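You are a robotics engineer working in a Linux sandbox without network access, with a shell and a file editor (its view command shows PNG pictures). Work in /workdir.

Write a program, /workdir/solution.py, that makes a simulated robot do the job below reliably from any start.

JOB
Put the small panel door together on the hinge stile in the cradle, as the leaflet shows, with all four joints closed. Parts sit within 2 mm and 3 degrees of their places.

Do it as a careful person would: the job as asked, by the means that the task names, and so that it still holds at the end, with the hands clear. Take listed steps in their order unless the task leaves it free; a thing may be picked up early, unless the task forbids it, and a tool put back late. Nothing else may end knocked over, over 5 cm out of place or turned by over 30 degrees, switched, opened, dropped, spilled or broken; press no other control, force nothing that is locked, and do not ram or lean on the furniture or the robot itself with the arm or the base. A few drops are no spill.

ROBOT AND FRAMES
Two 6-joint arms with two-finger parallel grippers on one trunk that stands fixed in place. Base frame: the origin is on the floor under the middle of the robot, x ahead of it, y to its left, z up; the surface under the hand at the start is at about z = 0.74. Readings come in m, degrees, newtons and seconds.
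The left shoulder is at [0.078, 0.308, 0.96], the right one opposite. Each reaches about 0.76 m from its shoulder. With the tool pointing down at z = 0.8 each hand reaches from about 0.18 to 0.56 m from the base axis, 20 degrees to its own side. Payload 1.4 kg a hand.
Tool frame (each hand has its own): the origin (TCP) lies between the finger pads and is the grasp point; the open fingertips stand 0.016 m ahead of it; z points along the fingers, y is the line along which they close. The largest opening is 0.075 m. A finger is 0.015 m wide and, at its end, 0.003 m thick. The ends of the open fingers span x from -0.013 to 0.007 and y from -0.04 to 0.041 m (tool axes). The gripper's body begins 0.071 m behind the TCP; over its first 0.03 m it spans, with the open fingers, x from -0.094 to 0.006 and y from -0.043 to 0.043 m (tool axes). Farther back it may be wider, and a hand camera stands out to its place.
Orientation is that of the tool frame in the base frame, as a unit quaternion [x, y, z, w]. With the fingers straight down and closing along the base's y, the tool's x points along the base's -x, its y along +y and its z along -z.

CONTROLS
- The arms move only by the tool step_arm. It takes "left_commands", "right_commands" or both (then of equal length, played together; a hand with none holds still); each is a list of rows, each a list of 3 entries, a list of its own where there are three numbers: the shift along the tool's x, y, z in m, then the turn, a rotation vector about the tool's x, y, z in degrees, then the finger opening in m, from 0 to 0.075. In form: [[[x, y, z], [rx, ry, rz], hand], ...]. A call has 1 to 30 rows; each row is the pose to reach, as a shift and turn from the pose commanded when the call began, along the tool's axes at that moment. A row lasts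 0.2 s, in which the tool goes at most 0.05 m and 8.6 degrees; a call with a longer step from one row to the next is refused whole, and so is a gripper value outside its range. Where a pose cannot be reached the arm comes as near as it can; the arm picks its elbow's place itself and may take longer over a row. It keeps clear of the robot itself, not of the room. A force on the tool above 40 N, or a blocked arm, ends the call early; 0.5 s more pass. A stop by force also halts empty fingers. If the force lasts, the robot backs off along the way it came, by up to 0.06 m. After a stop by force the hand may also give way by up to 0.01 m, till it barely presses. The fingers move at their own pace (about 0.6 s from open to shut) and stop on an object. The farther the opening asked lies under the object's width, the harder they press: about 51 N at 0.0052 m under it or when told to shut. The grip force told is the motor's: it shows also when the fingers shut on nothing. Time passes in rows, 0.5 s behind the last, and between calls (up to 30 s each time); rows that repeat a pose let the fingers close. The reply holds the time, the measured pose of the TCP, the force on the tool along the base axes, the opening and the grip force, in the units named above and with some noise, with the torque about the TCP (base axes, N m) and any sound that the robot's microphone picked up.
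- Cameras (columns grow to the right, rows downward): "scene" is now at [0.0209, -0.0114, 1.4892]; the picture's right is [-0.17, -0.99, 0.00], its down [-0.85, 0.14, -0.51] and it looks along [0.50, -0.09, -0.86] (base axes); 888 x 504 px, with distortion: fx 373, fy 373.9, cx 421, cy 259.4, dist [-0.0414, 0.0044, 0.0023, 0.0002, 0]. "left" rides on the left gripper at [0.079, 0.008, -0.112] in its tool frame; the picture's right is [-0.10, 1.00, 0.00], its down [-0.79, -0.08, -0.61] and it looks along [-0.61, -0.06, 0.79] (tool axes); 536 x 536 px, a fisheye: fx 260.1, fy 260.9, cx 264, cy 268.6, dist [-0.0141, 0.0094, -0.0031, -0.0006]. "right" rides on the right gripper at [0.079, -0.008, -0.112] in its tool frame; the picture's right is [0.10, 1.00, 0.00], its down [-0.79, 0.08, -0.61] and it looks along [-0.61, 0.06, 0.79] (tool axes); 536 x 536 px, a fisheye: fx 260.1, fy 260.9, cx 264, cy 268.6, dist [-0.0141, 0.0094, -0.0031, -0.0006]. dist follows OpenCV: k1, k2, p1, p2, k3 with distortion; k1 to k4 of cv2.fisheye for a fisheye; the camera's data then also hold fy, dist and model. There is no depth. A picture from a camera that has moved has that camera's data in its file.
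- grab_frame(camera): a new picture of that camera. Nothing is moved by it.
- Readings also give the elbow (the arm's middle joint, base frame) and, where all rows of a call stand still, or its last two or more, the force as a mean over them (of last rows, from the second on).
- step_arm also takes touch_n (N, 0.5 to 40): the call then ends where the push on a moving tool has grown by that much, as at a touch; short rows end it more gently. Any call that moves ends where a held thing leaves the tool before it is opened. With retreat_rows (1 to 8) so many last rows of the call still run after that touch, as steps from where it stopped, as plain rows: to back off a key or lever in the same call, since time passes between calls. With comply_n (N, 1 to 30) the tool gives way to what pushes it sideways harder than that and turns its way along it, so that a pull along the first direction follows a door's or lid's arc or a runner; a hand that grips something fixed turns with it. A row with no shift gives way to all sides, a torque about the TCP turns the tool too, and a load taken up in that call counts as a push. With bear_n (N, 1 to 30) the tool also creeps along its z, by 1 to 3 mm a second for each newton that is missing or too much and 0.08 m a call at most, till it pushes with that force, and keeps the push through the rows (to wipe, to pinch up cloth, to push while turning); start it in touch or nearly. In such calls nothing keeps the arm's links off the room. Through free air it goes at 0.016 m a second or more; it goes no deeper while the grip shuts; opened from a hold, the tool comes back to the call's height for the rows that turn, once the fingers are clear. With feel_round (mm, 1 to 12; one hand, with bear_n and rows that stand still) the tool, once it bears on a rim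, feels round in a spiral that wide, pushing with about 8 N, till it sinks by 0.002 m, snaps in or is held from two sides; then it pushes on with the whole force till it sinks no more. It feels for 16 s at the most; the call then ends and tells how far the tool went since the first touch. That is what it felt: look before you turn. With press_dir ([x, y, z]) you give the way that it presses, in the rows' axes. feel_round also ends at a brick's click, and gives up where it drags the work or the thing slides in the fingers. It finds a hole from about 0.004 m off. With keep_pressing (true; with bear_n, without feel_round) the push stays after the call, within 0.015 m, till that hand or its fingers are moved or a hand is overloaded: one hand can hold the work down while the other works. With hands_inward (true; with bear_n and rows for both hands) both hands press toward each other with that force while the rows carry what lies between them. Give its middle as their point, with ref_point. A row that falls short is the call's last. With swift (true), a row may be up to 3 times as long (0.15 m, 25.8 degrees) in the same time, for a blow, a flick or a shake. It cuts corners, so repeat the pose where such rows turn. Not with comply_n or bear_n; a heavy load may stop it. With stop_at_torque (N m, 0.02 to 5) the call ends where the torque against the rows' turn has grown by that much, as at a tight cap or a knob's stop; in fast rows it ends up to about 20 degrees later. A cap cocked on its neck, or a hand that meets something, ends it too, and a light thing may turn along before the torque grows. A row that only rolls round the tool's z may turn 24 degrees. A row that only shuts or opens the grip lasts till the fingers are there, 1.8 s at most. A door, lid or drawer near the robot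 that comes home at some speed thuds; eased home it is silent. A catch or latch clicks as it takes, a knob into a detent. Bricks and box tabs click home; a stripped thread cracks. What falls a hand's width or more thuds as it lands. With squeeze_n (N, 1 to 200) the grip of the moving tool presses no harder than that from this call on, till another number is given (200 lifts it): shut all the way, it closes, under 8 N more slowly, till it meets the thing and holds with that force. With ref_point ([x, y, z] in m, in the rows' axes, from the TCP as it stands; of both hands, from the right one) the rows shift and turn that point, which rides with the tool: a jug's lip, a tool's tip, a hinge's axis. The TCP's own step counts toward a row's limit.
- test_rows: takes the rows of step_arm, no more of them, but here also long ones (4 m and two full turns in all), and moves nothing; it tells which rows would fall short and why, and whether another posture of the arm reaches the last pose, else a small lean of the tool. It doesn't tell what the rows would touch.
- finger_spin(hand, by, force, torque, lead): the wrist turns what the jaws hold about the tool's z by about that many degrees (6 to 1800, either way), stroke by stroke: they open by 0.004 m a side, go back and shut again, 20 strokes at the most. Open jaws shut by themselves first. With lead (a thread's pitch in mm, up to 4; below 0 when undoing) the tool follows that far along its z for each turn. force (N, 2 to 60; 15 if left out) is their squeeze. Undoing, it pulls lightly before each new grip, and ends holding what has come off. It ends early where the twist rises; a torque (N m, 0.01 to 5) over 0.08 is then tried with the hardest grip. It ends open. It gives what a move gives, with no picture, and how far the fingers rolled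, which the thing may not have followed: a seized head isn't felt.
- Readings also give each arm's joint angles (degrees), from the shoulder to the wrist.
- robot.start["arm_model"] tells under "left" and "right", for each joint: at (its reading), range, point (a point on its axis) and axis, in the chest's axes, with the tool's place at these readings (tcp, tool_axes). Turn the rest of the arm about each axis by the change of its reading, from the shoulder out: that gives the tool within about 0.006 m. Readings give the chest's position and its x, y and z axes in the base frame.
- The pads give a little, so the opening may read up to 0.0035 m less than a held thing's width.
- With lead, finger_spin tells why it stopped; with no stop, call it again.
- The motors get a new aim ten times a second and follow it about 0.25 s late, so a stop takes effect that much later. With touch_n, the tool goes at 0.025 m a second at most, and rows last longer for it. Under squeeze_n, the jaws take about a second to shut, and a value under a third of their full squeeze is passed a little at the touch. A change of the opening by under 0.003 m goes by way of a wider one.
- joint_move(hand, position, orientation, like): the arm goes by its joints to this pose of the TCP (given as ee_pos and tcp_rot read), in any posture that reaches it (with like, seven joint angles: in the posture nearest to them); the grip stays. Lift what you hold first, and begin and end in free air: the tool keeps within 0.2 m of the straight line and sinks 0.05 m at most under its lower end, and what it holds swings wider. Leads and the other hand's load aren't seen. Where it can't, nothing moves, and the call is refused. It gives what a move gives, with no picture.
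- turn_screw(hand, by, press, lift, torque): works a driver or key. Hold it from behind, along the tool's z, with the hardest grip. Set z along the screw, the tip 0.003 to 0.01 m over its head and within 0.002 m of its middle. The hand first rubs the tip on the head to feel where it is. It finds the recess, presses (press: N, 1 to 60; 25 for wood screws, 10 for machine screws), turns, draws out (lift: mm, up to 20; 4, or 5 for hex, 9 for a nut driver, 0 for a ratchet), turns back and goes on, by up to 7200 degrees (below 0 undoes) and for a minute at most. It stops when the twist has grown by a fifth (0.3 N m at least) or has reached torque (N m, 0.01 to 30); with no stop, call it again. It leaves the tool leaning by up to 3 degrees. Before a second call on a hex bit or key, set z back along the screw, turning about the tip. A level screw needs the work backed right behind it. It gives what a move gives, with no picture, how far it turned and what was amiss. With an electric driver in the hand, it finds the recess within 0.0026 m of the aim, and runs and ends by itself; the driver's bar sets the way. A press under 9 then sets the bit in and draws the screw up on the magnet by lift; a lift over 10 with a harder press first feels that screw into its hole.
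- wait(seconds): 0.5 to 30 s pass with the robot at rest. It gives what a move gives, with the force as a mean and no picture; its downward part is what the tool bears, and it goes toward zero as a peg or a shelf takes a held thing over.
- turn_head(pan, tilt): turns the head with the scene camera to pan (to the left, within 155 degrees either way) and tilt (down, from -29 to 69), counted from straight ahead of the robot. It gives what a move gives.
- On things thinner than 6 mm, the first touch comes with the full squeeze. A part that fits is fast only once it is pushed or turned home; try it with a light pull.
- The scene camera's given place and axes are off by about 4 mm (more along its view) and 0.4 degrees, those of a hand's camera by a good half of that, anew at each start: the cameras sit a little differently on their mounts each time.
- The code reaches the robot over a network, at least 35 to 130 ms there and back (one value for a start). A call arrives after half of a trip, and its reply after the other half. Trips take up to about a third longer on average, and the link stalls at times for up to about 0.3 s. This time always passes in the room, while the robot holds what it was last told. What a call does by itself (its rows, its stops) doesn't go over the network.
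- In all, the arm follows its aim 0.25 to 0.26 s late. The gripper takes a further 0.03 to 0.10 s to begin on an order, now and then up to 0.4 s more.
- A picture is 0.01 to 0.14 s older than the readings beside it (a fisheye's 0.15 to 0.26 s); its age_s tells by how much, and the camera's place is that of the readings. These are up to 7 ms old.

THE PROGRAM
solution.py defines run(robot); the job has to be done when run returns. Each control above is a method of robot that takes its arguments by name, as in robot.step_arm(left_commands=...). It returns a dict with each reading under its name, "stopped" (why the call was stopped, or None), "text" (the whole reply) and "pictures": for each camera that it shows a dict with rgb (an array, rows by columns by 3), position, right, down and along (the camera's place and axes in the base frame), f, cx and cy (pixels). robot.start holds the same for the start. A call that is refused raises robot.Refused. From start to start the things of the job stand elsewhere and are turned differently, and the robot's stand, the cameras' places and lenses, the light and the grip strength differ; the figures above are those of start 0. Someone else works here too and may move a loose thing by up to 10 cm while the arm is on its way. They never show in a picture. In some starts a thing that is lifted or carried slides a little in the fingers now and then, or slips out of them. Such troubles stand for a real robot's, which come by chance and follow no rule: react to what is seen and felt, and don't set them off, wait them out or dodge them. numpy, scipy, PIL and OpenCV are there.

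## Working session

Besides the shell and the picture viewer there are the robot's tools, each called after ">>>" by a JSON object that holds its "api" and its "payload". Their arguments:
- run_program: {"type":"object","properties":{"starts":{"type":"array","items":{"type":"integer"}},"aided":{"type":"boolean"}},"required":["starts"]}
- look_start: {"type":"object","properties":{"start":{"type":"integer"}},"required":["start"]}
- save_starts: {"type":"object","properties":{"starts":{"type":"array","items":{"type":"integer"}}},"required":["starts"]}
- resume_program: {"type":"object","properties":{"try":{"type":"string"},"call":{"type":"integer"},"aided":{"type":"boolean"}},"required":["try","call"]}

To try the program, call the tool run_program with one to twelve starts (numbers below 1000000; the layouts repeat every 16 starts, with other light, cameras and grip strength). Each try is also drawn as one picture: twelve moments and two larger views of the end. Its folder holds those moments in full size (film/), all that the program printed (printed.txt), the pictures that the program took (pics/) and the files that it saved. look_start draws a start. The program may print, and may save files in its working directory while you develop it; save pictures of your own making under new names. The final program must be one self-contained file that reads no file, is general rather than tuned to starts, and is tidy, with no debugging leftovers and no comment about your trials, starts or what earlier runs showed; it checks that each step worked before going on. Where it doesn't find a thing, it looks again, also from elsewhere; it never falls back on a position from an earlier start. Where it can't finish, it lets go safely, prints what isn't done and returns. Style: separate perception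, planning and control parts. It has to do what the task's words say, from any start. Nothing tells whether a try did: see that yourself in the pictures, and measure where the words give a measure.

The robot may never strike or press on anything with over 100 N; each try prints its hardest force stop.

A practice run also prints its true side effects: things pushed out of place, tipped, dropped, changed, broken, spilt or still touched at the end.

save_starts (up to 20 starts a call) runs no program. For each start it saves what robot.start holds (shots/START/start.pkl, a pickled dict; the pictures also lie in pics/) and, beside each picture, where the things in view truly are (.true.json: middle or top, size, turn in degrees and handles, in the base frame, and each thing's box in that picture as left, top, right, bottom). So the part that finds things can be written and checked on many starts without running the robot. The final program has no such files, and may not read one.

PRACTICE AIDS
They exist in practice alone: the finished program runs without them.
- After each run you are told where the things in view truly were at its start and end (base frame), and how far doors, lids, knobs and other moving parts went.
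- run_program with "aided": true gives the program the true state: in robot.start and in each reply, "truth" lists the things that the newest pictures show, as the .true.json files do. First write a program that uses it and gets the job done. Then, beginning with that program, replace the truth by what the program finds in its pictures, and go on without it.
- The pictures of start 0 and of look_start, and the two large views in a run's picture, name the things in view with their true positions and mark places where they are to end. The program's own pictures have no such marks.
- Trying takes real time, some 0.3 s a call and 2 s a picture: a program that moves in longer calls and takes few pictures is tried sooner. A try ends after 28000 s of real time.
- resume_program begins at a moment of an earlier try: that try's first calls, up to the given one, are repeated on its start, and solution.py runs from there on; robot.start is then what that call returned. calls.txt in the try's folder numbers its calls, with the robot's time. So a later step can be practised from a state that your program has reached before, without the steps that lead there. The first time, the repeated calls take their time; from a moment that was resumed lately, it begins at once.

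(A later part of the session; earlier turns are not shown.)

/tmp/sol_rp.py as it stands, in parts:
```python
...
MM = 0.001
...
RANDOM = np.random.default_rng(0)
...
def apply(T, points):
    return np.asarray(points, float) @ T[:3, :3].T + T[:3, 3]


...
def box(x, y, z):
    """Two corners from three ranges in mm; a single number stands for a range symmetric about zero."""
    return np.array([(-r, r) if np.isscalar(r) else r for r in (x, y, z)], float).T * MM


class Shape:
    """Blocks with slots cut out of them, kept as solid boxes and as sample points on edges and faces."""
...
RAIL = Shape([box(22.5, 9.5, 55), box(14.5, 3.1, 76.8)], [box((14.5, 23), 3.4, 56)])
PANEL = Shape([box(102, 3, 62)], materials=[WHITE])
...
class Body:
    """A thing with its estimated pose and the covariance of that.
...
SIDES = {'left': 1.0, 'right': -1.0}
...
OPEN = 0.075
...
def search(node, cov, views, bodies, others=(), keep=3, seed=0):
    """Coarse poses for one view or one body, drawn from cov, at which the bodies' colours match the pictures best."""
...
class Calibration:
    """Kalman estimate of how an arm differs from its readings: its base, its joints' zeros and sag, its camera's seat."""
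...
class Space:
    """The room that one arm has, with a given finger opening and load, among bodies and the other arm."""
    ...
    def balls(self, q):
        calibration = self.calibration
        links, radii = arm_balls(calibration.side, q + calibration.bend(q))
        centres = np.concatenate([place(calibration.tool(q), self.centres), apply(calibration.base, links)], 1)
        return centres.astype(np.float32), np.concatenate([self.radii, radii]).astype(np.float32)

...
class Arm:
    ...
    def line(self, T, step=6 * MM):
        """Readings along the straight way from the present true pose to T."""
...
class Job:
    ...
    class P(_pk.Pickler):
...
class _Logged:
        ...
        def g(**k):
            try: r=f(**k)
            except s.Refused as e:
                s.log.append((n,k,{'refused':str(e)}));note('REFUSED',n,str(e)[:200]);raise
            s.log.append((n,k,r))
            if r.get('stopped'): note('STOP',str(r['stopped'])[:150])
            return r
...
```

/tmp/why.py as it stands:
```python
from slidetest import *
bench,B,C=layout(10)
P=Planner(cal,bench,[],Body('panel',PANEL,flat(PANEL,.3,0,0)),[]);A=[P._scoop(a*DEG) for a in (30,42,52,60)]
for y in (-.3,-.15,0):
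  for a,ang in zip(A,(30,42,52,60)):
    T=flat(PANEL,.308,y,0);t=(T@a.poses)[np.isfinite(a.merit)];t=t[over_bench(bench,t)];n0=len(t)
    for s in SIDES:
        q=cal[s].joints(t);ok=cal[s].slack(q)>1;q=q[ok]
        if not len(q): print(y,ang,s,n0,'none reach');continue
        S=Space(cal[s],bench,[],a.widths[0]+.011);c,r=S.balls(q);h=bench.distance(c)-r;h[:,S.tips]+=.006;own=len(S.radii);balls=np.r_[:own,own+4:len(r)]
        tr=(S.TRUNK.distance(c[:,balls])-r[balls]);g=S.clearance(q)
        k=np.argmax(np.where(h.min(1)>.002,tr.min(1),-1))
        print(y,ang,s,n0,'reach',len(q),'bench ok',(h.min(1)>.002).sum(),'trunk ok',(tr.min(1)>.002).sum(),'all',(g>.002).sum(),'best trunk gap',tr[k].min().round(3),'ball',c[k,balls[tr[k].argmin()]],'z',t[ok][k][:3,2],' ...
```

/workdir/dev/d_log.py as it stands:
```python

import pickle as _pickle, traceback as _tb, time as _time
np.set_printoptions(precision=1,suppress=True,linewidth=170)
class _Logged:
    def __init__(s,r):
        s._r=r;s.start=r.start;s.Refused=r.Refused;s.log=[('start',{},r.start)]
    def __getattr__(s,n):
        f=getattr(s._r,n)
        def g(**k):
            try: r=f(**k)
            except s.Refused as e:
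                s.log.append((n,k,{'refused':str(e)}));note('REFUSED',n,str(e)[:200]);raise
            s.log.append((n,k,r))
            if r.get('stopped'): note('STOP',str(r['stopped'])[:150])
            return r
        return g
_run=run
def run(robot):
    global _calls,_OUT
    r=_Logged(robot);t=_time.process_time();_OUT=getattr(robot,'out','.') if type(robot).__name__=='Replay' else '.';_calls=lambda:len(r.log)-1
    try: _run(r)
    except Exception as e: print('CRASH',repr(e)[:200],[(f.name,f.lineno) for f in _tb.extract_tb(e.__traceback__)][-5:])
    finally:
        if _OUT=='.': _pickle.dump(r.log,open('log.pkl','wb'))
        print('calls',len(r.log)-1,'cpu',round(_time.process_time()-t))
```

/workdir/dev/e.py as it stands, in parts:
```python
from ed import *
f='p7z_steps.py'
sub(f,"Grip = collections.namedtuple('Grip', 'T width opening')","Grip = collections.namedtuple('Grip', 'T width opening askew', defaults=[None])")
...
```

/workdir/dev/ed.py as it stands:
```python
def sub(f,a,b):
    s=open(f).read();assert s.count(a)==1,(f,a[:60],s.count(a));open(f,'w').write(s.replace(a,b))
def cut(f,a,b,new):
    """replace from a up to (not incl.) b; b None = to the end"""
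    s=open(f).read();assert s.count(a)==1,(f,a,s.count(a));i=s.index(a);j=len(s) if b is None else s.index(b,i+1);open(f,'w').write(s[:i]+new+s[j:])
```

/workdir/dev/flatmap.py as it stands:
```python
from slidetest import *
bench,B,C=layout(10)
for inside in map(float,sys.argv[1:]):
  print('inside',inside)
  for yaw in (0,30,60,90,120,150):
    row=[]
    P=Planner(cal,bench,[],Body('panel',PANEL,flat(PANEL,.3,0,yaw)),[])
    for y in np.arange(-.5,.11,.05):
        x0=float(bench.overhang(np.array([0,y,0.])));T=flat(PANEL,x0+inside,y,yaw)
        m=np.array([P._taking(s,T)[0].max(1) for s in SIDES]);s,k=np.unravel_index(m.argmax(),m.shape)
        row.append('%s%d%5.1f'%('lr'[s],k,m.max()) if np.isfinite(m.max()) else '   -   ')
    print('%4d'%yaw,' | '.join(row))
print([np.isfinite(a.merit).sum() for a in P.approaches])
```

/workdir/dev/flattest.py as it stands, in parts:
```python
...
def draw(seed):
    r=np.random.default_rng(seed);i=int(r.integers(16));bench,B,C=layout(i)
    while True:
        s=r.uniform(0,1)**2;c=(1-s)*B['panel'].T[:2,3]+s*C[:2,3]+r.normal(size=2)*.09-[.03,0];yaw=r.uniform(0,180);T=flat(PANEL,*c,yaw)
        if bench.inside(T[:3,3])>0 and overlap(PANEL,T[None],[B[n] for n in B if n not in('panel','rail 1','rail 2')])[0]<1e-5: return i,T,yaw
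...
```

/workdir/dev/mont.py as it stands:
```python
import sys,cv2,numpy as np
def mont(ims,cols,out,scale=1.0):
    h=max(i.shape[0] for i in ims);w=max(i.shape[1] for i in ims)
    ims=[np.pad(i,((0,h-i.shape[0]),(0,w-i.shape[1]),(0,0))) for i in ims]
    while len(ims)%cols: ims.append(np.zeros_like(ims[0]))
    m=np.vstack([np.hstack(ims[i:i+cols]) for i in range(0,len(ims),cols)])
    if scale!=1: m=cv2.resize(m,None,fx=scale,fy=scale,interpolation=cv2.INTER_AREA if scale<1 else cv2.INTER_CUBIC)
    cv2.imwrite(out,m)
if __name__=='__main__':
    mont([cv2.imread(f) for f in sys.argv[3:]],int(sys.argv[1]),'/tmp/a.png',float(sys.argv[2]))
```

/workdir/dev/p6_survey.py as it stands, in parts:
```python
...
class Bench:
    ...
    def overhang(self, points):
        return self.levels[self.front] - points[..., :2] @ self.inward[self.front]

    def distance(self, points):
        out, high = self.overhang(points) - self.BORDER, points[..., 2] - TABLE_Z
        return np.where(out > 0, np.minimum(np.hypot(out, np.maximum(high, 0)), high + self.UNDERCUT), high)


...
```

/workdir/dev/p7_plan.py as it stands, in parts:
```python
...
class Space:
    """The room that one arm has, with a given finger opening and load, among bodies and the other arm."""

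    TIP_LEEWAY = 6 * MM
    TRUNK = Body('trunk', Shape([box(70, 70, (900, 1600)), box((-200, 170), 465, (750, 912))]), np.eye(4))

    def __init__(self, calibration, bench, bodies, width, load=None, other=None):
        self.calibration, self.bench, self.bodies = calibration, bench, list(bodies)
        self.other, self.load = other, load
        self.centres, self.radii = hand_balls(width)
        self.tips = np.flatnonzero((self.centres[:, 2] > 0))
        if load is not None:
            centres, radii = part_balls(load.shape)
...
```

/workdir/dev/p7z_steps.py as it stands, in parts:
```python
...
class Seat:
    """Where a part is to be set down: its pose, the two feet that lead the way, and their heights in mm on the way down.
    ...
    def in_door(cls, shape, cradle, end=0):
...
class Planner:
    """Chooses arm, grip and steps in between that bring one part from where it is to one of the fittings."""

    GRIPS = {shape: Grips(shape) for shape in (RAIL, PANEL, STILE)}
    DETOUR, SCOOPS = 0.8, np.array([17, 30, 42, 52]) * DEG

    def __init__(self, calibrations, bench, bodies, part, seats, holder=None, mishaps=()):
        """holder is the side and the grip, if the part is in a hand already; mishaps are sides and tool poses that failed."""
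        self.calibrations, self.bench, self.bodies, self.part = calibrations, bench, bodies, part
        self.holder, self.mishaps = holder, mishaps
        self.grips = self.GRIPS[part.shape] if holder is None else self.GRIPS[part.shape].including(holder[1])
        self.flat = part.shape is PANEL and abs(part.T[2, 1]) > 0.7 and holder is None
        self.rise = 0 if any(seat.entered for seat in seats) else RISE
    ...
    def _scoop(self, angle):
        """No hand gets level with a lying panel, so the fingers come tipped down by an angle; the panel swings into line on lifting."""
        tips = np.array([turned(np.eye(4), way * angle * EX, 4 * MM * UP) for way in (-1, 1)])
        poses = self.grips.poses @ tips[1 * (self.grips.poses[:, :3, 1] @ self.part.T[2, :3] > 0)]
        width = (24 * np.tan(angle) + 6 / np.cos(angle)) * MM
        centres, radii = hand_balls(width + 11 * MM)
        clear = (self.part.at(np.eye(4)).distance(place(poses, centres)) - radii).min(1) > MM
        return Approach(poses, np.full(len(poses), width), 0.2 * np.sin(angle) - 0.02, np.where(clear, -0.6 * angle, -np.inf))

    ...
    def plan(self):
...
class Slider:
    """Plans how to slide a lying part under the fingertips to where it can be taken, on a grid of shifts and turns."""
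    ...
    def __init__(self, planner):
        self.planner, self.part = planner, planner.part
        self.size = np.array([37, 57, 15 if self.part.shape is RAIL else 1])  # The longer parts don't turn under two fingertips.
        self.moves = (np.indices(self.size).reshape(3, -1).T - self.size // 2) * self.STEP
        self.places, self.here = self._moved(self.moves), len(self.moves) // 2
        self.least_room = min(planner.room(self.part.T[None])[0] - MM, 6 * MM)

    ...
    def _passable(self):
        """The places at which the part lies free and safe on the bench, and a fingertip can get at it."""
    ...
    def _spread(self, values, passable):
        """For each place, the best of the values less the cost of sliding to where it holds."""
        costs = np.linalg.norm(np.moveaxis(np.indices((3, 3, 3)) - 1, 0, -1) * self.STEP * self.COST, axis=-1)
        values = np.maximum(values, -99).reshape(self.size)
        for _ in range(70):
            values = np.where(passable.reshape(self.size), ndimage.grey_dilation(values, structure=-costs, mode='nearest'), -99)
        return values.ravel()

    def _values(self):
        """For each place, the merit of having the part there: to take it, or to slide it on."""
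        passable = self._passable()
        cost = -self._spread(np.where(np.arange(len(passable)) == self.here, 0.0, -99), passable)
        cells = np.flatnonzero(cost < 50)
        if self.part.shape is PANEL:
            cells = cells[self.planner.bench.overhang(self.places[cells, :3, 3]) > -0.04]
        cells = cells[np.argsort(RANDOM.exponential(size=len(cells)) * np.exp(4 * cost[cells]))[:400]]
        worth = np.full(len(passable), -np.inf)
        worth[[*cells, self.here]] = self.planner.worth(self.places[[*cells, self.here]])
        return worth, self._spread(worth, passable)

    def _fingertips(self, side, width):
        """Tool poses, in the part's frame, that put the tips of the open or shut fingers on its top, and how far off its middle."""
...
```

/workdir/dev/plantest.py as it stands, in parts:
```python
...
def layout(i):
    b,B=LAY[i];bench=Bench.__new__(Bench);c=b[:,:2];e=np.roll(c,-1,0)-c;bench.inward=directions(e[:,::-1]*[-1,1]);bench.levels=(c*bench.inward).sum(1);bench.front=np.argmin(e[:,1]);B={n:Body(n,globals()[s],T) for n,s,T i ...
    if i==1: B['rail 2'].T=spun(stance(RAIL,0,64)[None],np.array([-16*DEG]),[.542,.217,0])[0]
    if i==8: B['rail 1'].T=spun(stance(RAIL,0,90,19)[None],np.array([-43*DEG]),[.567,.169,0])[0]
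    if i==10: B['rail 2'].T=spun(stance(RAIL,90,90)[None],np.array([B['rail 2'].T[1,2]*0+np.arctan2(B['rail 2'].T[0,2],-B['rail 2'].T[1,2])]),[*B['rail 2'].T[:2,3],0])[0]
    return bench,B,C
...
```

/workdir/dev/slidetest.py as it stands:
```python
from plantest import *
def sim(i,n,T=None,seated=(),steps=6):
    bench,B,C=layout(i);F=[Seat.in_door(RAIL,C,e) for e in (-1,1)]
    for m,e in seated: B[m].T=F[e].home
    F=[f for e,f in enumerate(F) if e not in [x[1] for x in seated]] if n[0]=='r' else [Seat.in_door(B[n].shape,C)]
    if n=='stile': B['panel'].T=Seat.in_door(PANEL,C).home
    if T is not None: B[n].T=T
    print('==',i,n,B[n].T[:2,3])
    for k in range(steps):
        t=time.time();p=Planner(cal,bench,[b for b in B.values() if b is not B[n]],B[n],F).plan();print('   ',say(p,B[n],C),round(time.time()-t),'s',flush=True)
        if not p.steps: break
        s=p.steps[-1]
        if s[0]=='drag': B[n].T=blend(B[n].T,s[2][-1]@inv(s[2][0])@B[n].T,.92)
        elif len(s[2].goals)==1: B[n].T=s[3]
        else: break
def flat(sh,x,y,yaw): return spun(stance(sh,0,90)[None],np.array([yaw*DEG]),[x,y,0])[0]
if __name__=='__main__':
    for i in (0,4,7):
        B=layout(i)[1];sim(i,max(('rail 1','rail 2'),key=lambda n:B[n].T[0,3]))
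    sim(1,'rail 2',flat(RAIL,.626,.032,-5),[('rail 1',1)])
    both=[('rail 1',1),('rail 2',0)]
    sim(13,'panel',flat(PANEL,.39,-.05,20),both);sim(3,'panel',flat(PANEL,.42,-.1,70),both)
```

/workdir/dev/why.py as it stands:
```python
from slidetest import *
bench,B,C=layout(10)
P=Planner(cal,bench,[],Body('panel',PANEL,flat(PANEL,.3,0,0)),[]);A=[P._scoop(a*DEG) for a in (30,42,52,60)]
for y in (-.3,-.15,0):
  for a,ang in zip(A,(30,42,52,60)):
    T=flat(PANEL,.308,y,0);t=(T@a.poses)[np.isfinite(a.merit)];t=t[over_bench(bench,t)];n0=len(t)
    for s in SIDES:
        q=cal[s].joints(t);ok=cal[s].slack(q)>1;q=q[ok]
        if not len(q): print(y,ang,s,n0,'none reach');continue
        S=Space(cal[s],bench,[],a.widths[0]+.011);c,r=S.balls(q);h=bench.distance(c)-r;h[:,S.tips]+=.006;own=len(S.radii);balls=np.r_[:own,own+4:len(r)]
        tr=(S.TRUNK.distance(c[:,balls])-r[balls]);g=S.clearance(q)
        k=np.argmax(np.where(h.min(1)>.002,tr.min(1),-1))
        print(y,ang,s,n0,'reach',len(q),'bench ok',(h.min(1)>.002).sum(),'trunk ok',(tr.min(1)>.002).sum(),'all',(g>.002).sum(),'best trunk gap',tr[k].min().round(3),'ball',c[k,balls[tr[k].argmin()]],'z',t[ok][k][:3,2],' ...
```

```bash
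cd /workdir/dev; python - <<'E'
from dv import *
import re
G=pickle.load(open('/workdir/runs/020_start0/guard.pkl','rb'))
print(G[0][3][:600]);print(G[5][3][:600])
plate=Body('p',Shape([box((-200,160),450,(795,855))]),np.eye(4));sp=Space(Calibration('right'),None,[],OPEN);own=len(sp.radii)
rows=[]
for kind,ql,way,text in G:
    if kind!='body': continue
    m=re.search(r'[Rr]ows? (\d+)',text);k=int(m.group(1))-1 if m and 'short' in text else None
    c,r=sp.balls(way);idx=np.r_[:own,own+4:len(r)];g=(plate.distance(c[:,idx])-r[idx])
    j=-1 if k is None else k;b=idx[g[j].argmin()]
    rows.append((k is not None,g[j].min(),g[max(j-1,0)].min(),c[j,b],sp.centres[b] if b<own else b-own))
for x in sorted(rows,key=lambda x:(x[0],x[3][2]))[::2]: print(x[0],round(x[1]*1e3),round(x[2]*1e3),x[3],x[4])
E
```

```text
right hand would fall short: row 26, 27, 28, 29, 30 (row 26: the arm would meet the robot's body; short by 0.005 m and 1.0 degrees; no clear posture reaches the last pose from here; it does with the tool turned by [10.0, 23.0, -16.0] degrees about the base axes)
every row is in reach
False -16 202 [0.17 0.17 0.81] [ 0.08  0.01 -0.12]
False 27 203 [0.19 0.06 0.86] [ 0.    0.04 -0.01]
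False 6 202 [ 0.13 -0.01  0.86] [0.01 0.04 0.01]
False 11 203 [ 0.12 -0.31  0.87] [ 0.01 -0.04  0.01]
False 17 203 [0.14 0.16 0.87] [-0.01 -0.04  0.01]
False -3 199 [ 0.15 -0.27  0.88] [ 0.08  0.01 -0.12]
False 29 203 [ 0.18 -0.16  0.88] [-0.02  0.04 -0.01]
False 12 202 [ 0.15 -0.36  0.89] [ 0.08  0.01 -0.12]
False 22 206 [0.15 0.16 0.9 ] [ 0.08 -0.01 -0.12]
False 25 199 [ 0.18 -0.08  0.91] [-0.04  0.   -0.14]
False 59 203 [ 0.12 -0.11  0.93] [-0.08 -0.03 -0.08]
False 70 204 [ 0.16 -0.02  0.95] [ 0.08  0.01 -0.12]
False 103 205 [0.09 0.   0.96] [-0.01 -0.04  0.01]
False 117 203 [0.13 0.01 0.98] [-0.06 -0.05 -0.06]
False 129 202 [ 0.04 -0.08  1.01] [ 0.08 -0.01 -0.12]
False 137 205 [ 0.14 -0.08  1.02] [ 0.08  0.01 -0.12]
False 173 203 [0.14 0.02 1.05] [ 0.08  0.01 -0.12]
False 192 208 [0.06 0.14 1.07] [ 0.08 -0.01 -0.12]
False 231 208 [0.12 0.05 1.1 ] [-0.08 -0.03 -0.08]
False 254 206 [0.07 0.03 1.13] [ 0.08 -0.01 -0.12]
False 265 209 [0.09 0.05 1.14] [ 0.08  0.01 -0.12]
False 272 205 [ 0.11 -0.12  1.17] 5
False 304 208 [0.08 0.04 1.2 ] 5
False 387 213 [0.17 0.03 1.25] [-0.06  0.05 -0.06]
False 394 210 [ 0.09 -0.15  1.29] 4
False 421 210 [ 0.09 -0.25  1.32] 4
False 444 212 [ 0.06 -0.04  1.32] [ 0.08 -0.01 -0.12]
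True -1 9 [ 0.16 -0.29  0.8 ] [ 0.01 -0.04  0.01]
True -1 8 [ 0.16 -0.38  0.8 ] [0.   0.04 0.  ]
True -3 4 [ 0.16 -0.36  0.8 ] [ 0.    0.04 -0.01]
True -9 2 [0.15 0.05 0.8 ] [0.01 0.04 0.01]
True -5 3 [ 0.16 -0.26  0.81] [0.01 0.04 0.01]
True -5 4 [ 0.16 -0.28  0.81] [0.01 0.04 0.01]
True -7 4 [0.16 0.08 0.81] [-0.01  0.04  0.  ]
True -6 2 [ 0.16 -0.17  0.82] [ 0.01 -0.04  0.01]
True -18 -6 [ 0.17 -0.44  0.82] [ 0.08  0.01 -0.12]
True 1 10 [ 0.16 -0.04  0.83] [0.01 0.04 0.01]
True -2 5 [ 0.16 -0.3   0.83] [0.01 0.04 0.01]
True 28 37 [ 0.19 -0.31  0.84] [0.01 0.04 0.01]
True 11 17 [ 0.18 -0.16  0.84] [-0.06  0.05 -0.06]
True -2 13 [0.16 0.12 0.84] [ 0.01 -0.04  0.01]
True -12 3 [0.15 0.13 0.84] [ 0.01 -0.04  0.01]
True -3 8 [0.16 0.02 0.85] [0.01 0.04 0.01]
True 1 9 [ 0.16 -0.16  0.85] [ 0.01 -0.04  0.01]
True 1 12 [ 0.16 -0.02  0.85] [ 0.01 -0.04  0.01]
True 1 8 [ 0.17 -0.21  0.85] [-0.06  0.05 -0.06]
True -5 9 [0.16 0.12 0.85] [ 0.    0.04 -0.01]
True 3 13 [ 0.17 -0.03  0.85] [-0.04  0.04 -0.03]
True 0 6 [ 0.16 -0.15  0.86] [-0.01  0.04  0.01]
True 2 10 [ 0.16 -0.3   0.86] [ 0.01 -0.04  0.01]
True 2 8 [ 0.16 -0.23  0.86] [0.01 0.04 0.01]
True 3 6 [ 0.16 -0.24  0.86] [-0.01  0.04  0.01]
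True 9 17 [ 0.18 -0.15  0.87] [-0.08  0.03 -0.08]
True 4 12 [ 0.17 -0.16  0.87] [-0.06  0.05 -0.06]
True -12 -10 [ 0.15 -0.19  0.87] [ 0.08 -0.01 -0.12]
True -15 2 [0.17 0.14 0.87] [-0.04  0.   -0.14]
True -10 7 [0.17 0.16 0.88] 7
True 46 50 [0.12 0.38 0.9 ] [0.01 0.04 0.01]
True 76 89 [0.1  0.22 0.97] 5
True 450 447 [ 0.16 -0.1   1.35] 4
```

```bash
cd /workdir/dev; python - <<'E'
from ed import *
sub('p7_plan.py',"""    TRUNK = Body('trunk', Shape([box(70, 70, (900, 1600)), box((-200, 170), 465, (750, 912))]), np.eye(4))""",
"""    TRUNK = Body('trunk', Shape([box(70, 70, (850, 1600)), box((-200, 165), 458, (785, 868)),
                                 box((0, 130), (235, 365), (850, 960)), box((0, 130), (-365, -235), (850, 960))]), np.eye(4))""")
sub('p7z_steps.py','[17, 30, 42, 52]','[17, 30, 42, 52, 61]')
sub('p7z_steps.py','width = (24 * np.tan(angle) + 6 / np.cos(angle)) * MM','width = (24 * np.tan(angle) + 6 / np.cos(angle)) * MM')
E
sed -i 's/for a in (30,42,52,60)/for a in (30,42,52,61)/' why.py; python flatmap.py .012 .04 .07; python why.py | cut -c1-170
```

```text
inside 0.012
   0 r1 -0.2 | r1 -0.3 | r2 -0.5 | r4 -1.3 | r3 -1.7 | r3 -1.4 | r2 -1.2 | r2 -1.5 |    -    |    -    |    -    |    -    | r3 -2.2
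  30 r1 -0.2 | r1 -0.2 | r2 -0.3 | r2 -1.1 |    -    | r3 -1.8 | r3 -1.8 |    -    |    -    |    -    |    -    |    -    |    -   
  60 r1 -0.2 | r1 -0.2 | r2 -0.3 | r3 -1.3 |    -    | r3 -1.5 | r3 -1.3 |    -    |    -    |    -    |    -    |    -    |    -   
  90 r1 -0.2 | r1 -0.2 | r2 -0.3 | r1 -1.1 | r4 -2.3 |    -    |    -    |    -    |    -    |    -    |    -    |    -    |    -   
 120 r1 -0.2 | r2 -0.7 | r3 -1.3 | r3 -1.5 | r5 -2.4 |    -    |    -    |    -    |    -    |    -    |    -    |    -    | r3 -2.2
 150 r1 -0.2 | r2 -0.3 | r3 -1.0 | r3 -1.5 | r4 -2.1 |    -    |    -    |    -    |    -    |    -    |    -    |    -    |    -   
inside 0.04
   0 r1 -0.2 | r1 -0.3 | r3 -0.6 | r3 -1.7 | r3 -1.8 | r3 -1.6 |    -    |    -    |    -    |    -    |    -    |    -    |    -   
  30 r1 -0.2 | r1 -0.3 | r2 -0.9 |    -    |    -    |    -    |    -    |    -    |    -    |    -    |    -    |    -    |    -   
  60 r1 -0.2 | r1 -0.2 | r3 -0.6 | r2 -2.0 | r3 -1.9 | r3 -1.6 |    -    |    -    |    -    |    -    |    -    |    -    |    -   
  90    -    |    -    |    -    |    -    |    -    |    -    |    -    |    -    |    -    |    -    |    -    |    -    |    -   
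 120 r1 -0.6 |    -    |    -    | r3 -1.7 | r3 -1.9 | l3 -2.2 |    -    |    -    |    -    |    -    |    -    |    -    |    -   
 150 r1 -0.2 | r2 -0.4 |    -    |    -    |    -    |    -    |    -    |    -    |    -    |    -    |    -    |    -    |    -   
inside 0.07
   0    -    |    -    |    -    |    -    |    -    |    -    |    -    |    -    |    -    |    -    |    -    |    -    |    -   
  30 r2 -0.3 | r2 -0.8 |    -    |    -    |    -    |    -    |    -    |    -    |    -    |    -    |    -    |    -    |    -   
  60    -    |    -    |    -    |    -    |    -    |    -    |    -    |    -    |    -    |    -    |    -    |    -    |    -   
  90    -    |    -    |    -    |    -    |    -    |    -    |    -    |    -    |    -    |    -    |    -    |    -    |    -   
 120    -    |    -    |    -    |    -    |    -    |    -    |    -    |    -    |    -    |    -    |    -    |    -    |    -   
 150 r2 -0.3 | r2 -0.8 |    -    |    -    |    -    |    -    |    -    |    -    |    -    |    -    |    -    |    -    |    -   
[np.int64(5072), np.int64(2668), np.int64(2568), np.int64(2904), np.int64(3284), np.int64(3424)]
-0.3 30 left 1012 reach 293 bench ok 203 trunk ok 23 all 3 best trunk gap 0.003 ball [ 0.18 -0.17  0.81] z [-0.22 -0.84 -0.5 ] q [  65.   60.  105.  -38.   56. -113.]
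-0.3 30 right 1012 reach 531 bench ok 309 trunk ok 93 all 10 best trunk gap 0.006 ball [ 0.19 -0.15  0.81] z [-0.53 -0.69 -0.5 ] q [ 44.  60. 109.  71.  98. -94.]
-0.3 42 left 1128 reach 304 bench ok 234 trunk ok 13 all 0 best trunk gap -0.007 ball [ 0.17 -0.19  0.8 ] z [ 0.1  -0.74 -0.67] q [ 72.  56. 101. -24.  82. -97.]
-0.3 42 right 1128 reach 482 bench ok 314 trunk ok 71 all 11 best trunk gap 0.013 ball [ 0.19 -0.16  0.82] z [-0.45 -0.59 -0.67] q [ 41.  50. 117.  61.  99. -98.]
-0.3 52 left 1284 reach 306 bench ok 239 trunk ok 14 all 0 best trunk gap -0.009 ball [ 0.17 -0.18  0.79] z [ 0.08 -0.61 -0.79] q [ 72.  56.  92.  -5.  84. -98.]
-0.3 52 right 1284 reach 484 bench ok 330 trunk ok 62 all 12 best trunk gap 0.004 ball [ 0.18 -0.17  0.83] z [-0.37 -0.49 -0.79] q [  40.   41.  126.   51.   98. -100.]
-0.3 60 left 1330 reach 280 bench ok 232 trunk ok 8 all 0 best trunk gap -0.008 ball [ 0.17 -0.19  0.8 ] z [ 0.06 -0.48 -0.87] q [ 73.  58.  80.  13.  85. -99.]
-0.3 60 right 1330 reach 482 bench ok 363 trunk ok 36 all 0 best trunk gap -0.004 ball [ 0.18 -0.18  0.83] z [-0.3  -0.38 -0.87] q [  39.   33.  135.   41.   97. -102.]
-0.15 30 left 1012 reach 400 bench ok 316 trunk ok 14 all 0 best trunk gap -0.017 ball [0.19 0.09 0.87] z [-0.11 -0.86 -0.5 ] q [  58.   52.  138.  -63.   57. -112.]
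-0.15 30 right 1012 reach 408 bench ok 292 trunk ok 23 all 2 best trunk gap 0.006 ball [ 0.19 -0.29  0.81] z [-0.53  0.69 -0.5 ] q [-11.  52. 131.  49.  55. 114.]
-0.15 42 left 1128 reach 446 bench ok 387 trunk ok 9 all 0 best trunk gap 0.001 ball [ 0.18 -0.03  0.8 ] z [ 0.   -0.74 -0.67] q [  59.   42.  138.  -44.   68. -112.]
-0.15 42 right 1128 reach 544 bench ok 406 trunk ok 43 all 8 best trunk gap 0.013 ball [ 0.19 -0.01  0.82] z [-0.45 -0.59 -0.67] q [ 57.  65.  79.  84.  86. -87.]
-0.15 52 left 1284 reach 503 bench ok 444 trunk ok 10 all 0 best trunk gap 0.001 ball [ 0.18 -0.02  0.79] z [ 0.   -0.62 -0.79] q [  61.   38.  132.  -24.   73. -113.]
-0.15 52 right 1284 reach 616 bench ok 475 trunk ok 48 all 6 best trunk gap 0.004 ball [ 0.18 -0.02  0.83] z [-0.37 -0.49 -0.79] q [ 58.  56.  92.  71.  87. -86.]
-0.15 60 left 1330 reach 528 bench ok 485 trunk ok 7 all 0 best trunk gap 0.001 ball [ 0.18 -0.03  0.8 ] z [ 0.   -0.48 -0.87] q [  63.   37.  124.   -8.   77. -114.]
-0.15 60 right 1330 reach 693 bench ok 585 trunk ok 36 all 0 best trunk gap 0.001 ball [ 0.18 -0.03  0.8 ] z [ 0.   -0.48 -0.87] q [  62.   43.  111.   52.  103. -115.]
0 30 left 1012 reach 319 bench ok 258 trunk ok 14 all 0 best trunk gap -0.049 ball [ 0.13 -0.04  0.81] z [ 0.75  0.43 -0.5 ] q [ 79.  83.  45.  82. 145.  34.]
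0 30 right 1012 reach 319 bench ok 258 trunk ok 14 all 0 best trunk gap -0.049 ball [0.13 0.04 0.81] z [ 0.75 -0.43 -0.5 ] q [ 79.  83.  45.  82. 145.  34.]
0 42 left 1128 reach 511 bench ok 454 trunk ok 9 all 0 best trunk gap -0.013 ball [0.18 0.17 0.86] z [ 0.19 -0.72 -0.67] q [  46.   43.  167.  -75.   69. -110.]
0 42 right 1128 reach 511 bench ok 450 trunk ok 9 all 0 best trunk gap -0.013 ball [ 0.18 -0.16  0.86] z [ 0.19  0.72 -0.67] q [  48.   43.  166.  -73.   71. -109.]
0 52 left 1284 reach 641 bench ok 581 trunk ok 10 all 0 best trunk gap -0.017 ball [0.16 0.11 0.79] z [ 0.16 -0.59 -0.79] q [  49.   29.  162.  -47.   75. -111.]
0 52 right 1284 reach 641 bench ok 581 trunk ok 10 all 0 best trunk gap -0.017 ball [0.16 0.1  0.79] z [ 0.16 -0.59 -0.79] q [  73.   71.   57.   85.  109. -116.]
0 60 left 1330 reach 810 bench ok 740 trunk ok 17 all 0 best trunk gap 0.001 ball [ 0.18 -0.04  0.83] z [ 0.    0.48 -0.87] q [  69.   63.   69.   75.  100. -108.]
0 60 right 1330 reach 810 bench ok 740 trunk ok 17 all 0 best trunk gap 0.001 ball [0.18 0.12 0.8 ] z [ 0.   -0.48 -0.87] q [  70.   70.   56.   82.   99. -107.]
```

```bash
cd /workdir/dev; python - <<'E'
from ed import *
f='p7z_steps.py'
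sub(f,'[17, 30, 42, 52, 61]','[17, 30, 42, 52]')
sub(f,"""        self.size = np.array([37, 57, 15 if self.part.shape is RAIL else 1])  # The longer parts don't turn under two fingertips.""",
"""        self.size = np.array([37, 57, 15] if self.part.shape is RAIL else [61, 121, 1])  # The longer parts don't turn under two fingertips.""")
sub(f,"for _ in range(70):\n            values = np.where(passable","for _ in range(self.size.max() + 15):\n            values = np.where(passable")
sub(f,"""        cells = cells[np.argsort(RANDOM.exponential(size=len(cells)) * np.exp(4 * cost[cells]))[:400]]""",
"""        cells = cells[np.argsort(RANDOM.exponential(size=len(cells)) * np.exp(4 * cost[cells]))[:400]]""")
E
cat > dbgflat.py <<'E'
from flattest import *
seed=sys.argv[1]
if ',' in seed: i,x,y,yaw=map(float,seed.split(','));i=int(i);T=flat(PANEL,x,y,yaw)
else: i,T,yaw=draw(int(seed))
if sys.argv[2:]: T[:2,3]=list(map(float,sys.argv[2:4]))
bench,B,C=layout(i);B['rail 1'].T,B['rail 2'].T=[Seat.in_door(RAIL,C,e).home for e in (-1,1)];P=B['panel'];P.T=T
pl=Planner(cal,bench,[b for b in B.values() if b is not P],P,[Seat.in_door(PANEL,C)]);S=Slider(pl);ps=S._passable();w,pr=S._values()
im=np.full((560,1300,3),255,np.uint8);px=lambda p:(int(650-p[1]*1000),int(560-(p[0]-.2)*800))
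for k in np.flatnonzero(ps): cv2.circle(im,px(S.places[k,:3,3]),4,(0,0,255) if w[k]>-3 else (0,165,255) if w[k]>-9 else (0,180,0) if pr[k]>-50 else (170,170,170),-1)
for b in B.values():
    for c in b.shape.corners: cv2.polylines(im,[cv2.convexHull(np.array([px(p) for p in apply(b.T,c)]))],True,(0,0,0))
cv2.line(im,px([.296,-.6]),px([.296,.6]),(255,0,0));cv2.imwrite('/tmp/a.jpg',im)
print(w[S.here],pr[S.here],S.least_room,[(s,wd,len(S._fingertips(s,wd)[0])) for s in SIDES for wd in (.055,0)])
E
(python flattest.py q 0 1 2 3 4 5 6 7 8 9 > /tmp/f1.txt 2>&1 & python flattest.py q 10 11 12 13 14 15 16 17 18 19 > /tmp/f2.txt 2>&1; wait); cat /tmp/f1.txt /tmp/f2.txt
```

```text
0 L 13 [ 0.31 -0.17] 81 d d r17 fit -1.2 end [ 0.31 -0.46] 17s
1 L 7 [ 0.34 -0.1 ] 119 d d l42 hand -3.4 end [0.31 0.19] 23s
2 L 13 [0.31 0.02] 170 d l42 hand -3.5 end [0.31 0.2 ] 20s
3 L 12 [ 0.41 -0.29] 51 r42 hand -3.0 end [ 0.41 -0.29] 3s
4 L 11 [0.35 0.07] 174 r52 hand -2.9 end [0.35 0.07] 3s
5 L 10 [ 0.33 -0.1 ] 157 d d l30 hand -3.5 end [0.31 0.26] 31s
6 L 7 [ 0.33 -0.21] 28 l42 hand -4.0 end [ 0.33 -0.21] 6s
7 L 15 [ 0.3  -0.17] 35 FAIL end [ 0.3  -0.17] 5s
8 L 11 [ 0.36 -0.15] 19 l42 hand -3.1 end [ 0.36 -0.15] 3s
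9 L 6 [0.37 0.15] 159 r42 hand -3.1 end [0.37 0.15] 3s
10 L 12 [ 0.47 -0.09] 93 d r52 hand -3.3 end [ 0.42 -0.09] 13s
11 L 2 [ 0.32 -0.18] 29 l42 hand -3.7 end [ 0.32 -0.18] 11s
12 L 9 [ 0.36 -0.01] 84 r52 fit -2.6 end [ 0.36 -0.01] 3s
13 L 14 [ 0.38 -0.02] 79 d d d l30 fit -2.5 end [0.31 0.43] 25s
14 L 2 [ 0.34 -0.54] 115 r52 fit -2.4 end [ 0.34 -0.54] 3s
15 L 14 [ 0.3  -0.11] 87 FAIL end [ 0.3  -0.11] 4s
16 L 8 [0.45 0.03] 16 r42 fit -1.6 end [0.45 0.03] 2s
17 L 11 [ 0.43 -0.47] 15 d r42 hand -2.9 end [ 0.38 -0.5 ] 9s
18 L 14 [0.33 0.1 ] 88 d d l52 hand -2.8 end [0.32 0.46] 16s
19 L 9 [0.39 0.01] 23 l52 hand -3.0 end [0.39 0.01] 3s
```

```bash
cd /workdir/dev; python - <<'E'
from flattest import *
i,T,yaw=draw(16);bench,B,C=layout(i);B['rail 1'].T,B['rail 2'].T=[Seat.in_door(RAIL,C,e).home for e in (-1,1)];P=B['panel'];P.T=T
p=Planner(cal,bench,[b for b in B.values() if b is not P],P,[Seat.in_door(PANEL,C)]).plan();g=p.steps[0][2];print(T@g.askew,g.opening,g.T,bench.overhang(np.array([0,0,0.])),bench.overhang(np.array([0,.2,0.])),bench.inward[bench.front])
E
```

```text
[[-0.11 -0.66  0.74  0.37]
 [-0.99  0.08 -0.08  0.07]
 [ 0.   -0.74 -0.67  0.75]
 [ 0.    0.    0.    1.  ]] 0.05768349344078642 [[-0.38  0.    0.92 -0.07]
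 [ 0.   -1.    0.    0.  ]
 [ 0.92  0.    0.38 -0.06]
 [ 0.    0.    0.    1.  ]] 0.24458757245113757 0.38527066388339665 [ 0.71 -0.7 ]
```

```bash
cd /workdir/dev; python dbgflat.py 7; cp /tmp/a.jpg /tmp/a1.jpg; python dbgflat.py 15; cp /tmp/a.jpg /tmp/a2.jpg; python dbgflat.py 10,.353,-.222,-14; python -c "
import cv2,numpy as np
im=np.vstack([cv2.imread(f'/tmp/{n}.jpg')[100:520] for n in ('a1','a2','a')]);cv2.imwrite('/tmp/a.jpg',cv2.resize(im,None,fx=.8,fy=.8,interpolation=cv2.INTER_AREA))"
```

```text
-inf -99.0 0.006 [('left', 0.055, 181), ('left', 0, 104), ('right', 0.055, 179), ('right', 0, 103)]
-inf -99.0 0.006 [('left', 0.055, 98), ('left', 0, 85), ('right', 0.055, 160), ('right', 0, 86)]
-inf -3.7516458677660736 0.004422736078500748 [('left', 0.055, 108), ('left', 0, 96), ('right', 0.055, 120), ('right', 0, 105)]
```

View /tmp/a.jpg

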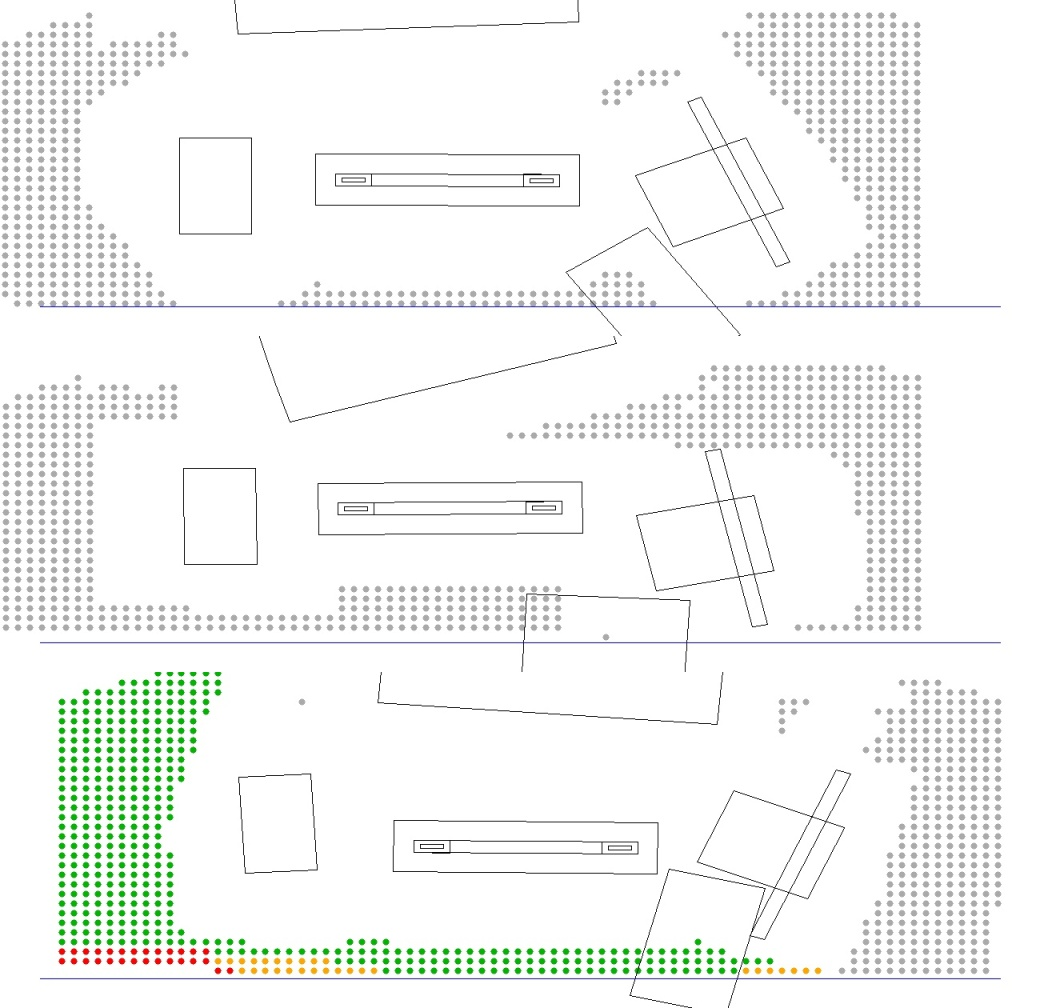

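```bash
cd /workdir/dev; ls; wc -l p*.py; cat build.sh; df -h /workdir | tail -1
```

```text
bak
build.sh
col.py
d_log.py
d_show.py
dbgflat.py
doortest.py
dv.py
e.py
e1.py
e10.py
e11.py
e12.py
e2.py
e3.py
e4.py
e5.py
e6.py
e7.py
e8.py
e9.py
ed.py
edge.py
fits.py
flatmap.py
flattest.py
geo.py
kin0.py
layouts.pkl
lgtest.py
mklay.py
mont.py
n.sh
outtest.py
ov.py
p1_geo.py
p2_parts.py
p3_robot.py
p4_vision.py
p5_calib.py
p6_survey.py
p6z_sight.py
p7_plan.py
p7z_steps.py
p8_control.py
p8z_hands.py
p9_job.py
plantest.py
probe.py
replay.py
short.py
slidetest.py
slips.py
sliptest.py
stiletest.py
surveytest.py
t.py
t2.py
v.py
vis0.py
why.py
   116 p1_geo.py
   196 p2_parts.py
   123 p3_robot.py
   322 p4_vision.py
    78 p5_calib.py
   182 p6_survey.py
   155 p6z_sight.py
   171 p7_plan.py
   479 p7z_steps.py
   120 p8_control.py
   317 p8z_hands.py
   236 p9_job.py
    21 plantest.py
    60 probe.py
  2576 total
#!/bin/bash
# build.sh            -> final solution
# build.sh dev [x.py] -> dev solution: parts + extra files + logging wrapper
cd /workdir/dev
if [ $# -eq 0 ]; then cat $(LC_ALL=C ls p[0-9]*_*.py) | grep -v '#D$' | python -c "import sys;print(sys.stdin.read().rstrip())" > ../solution.py
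else shift; cat $(LC_ALL=C ls p[0-9]*_*.py) d_show.py "$@" d_log.py > ../solution.py; fi
python -m py_compile ../solution.py && wc -l ../solution.py; rm -rf ../__pycache__
/dev/vda        252G   24G   58G  29% /
```

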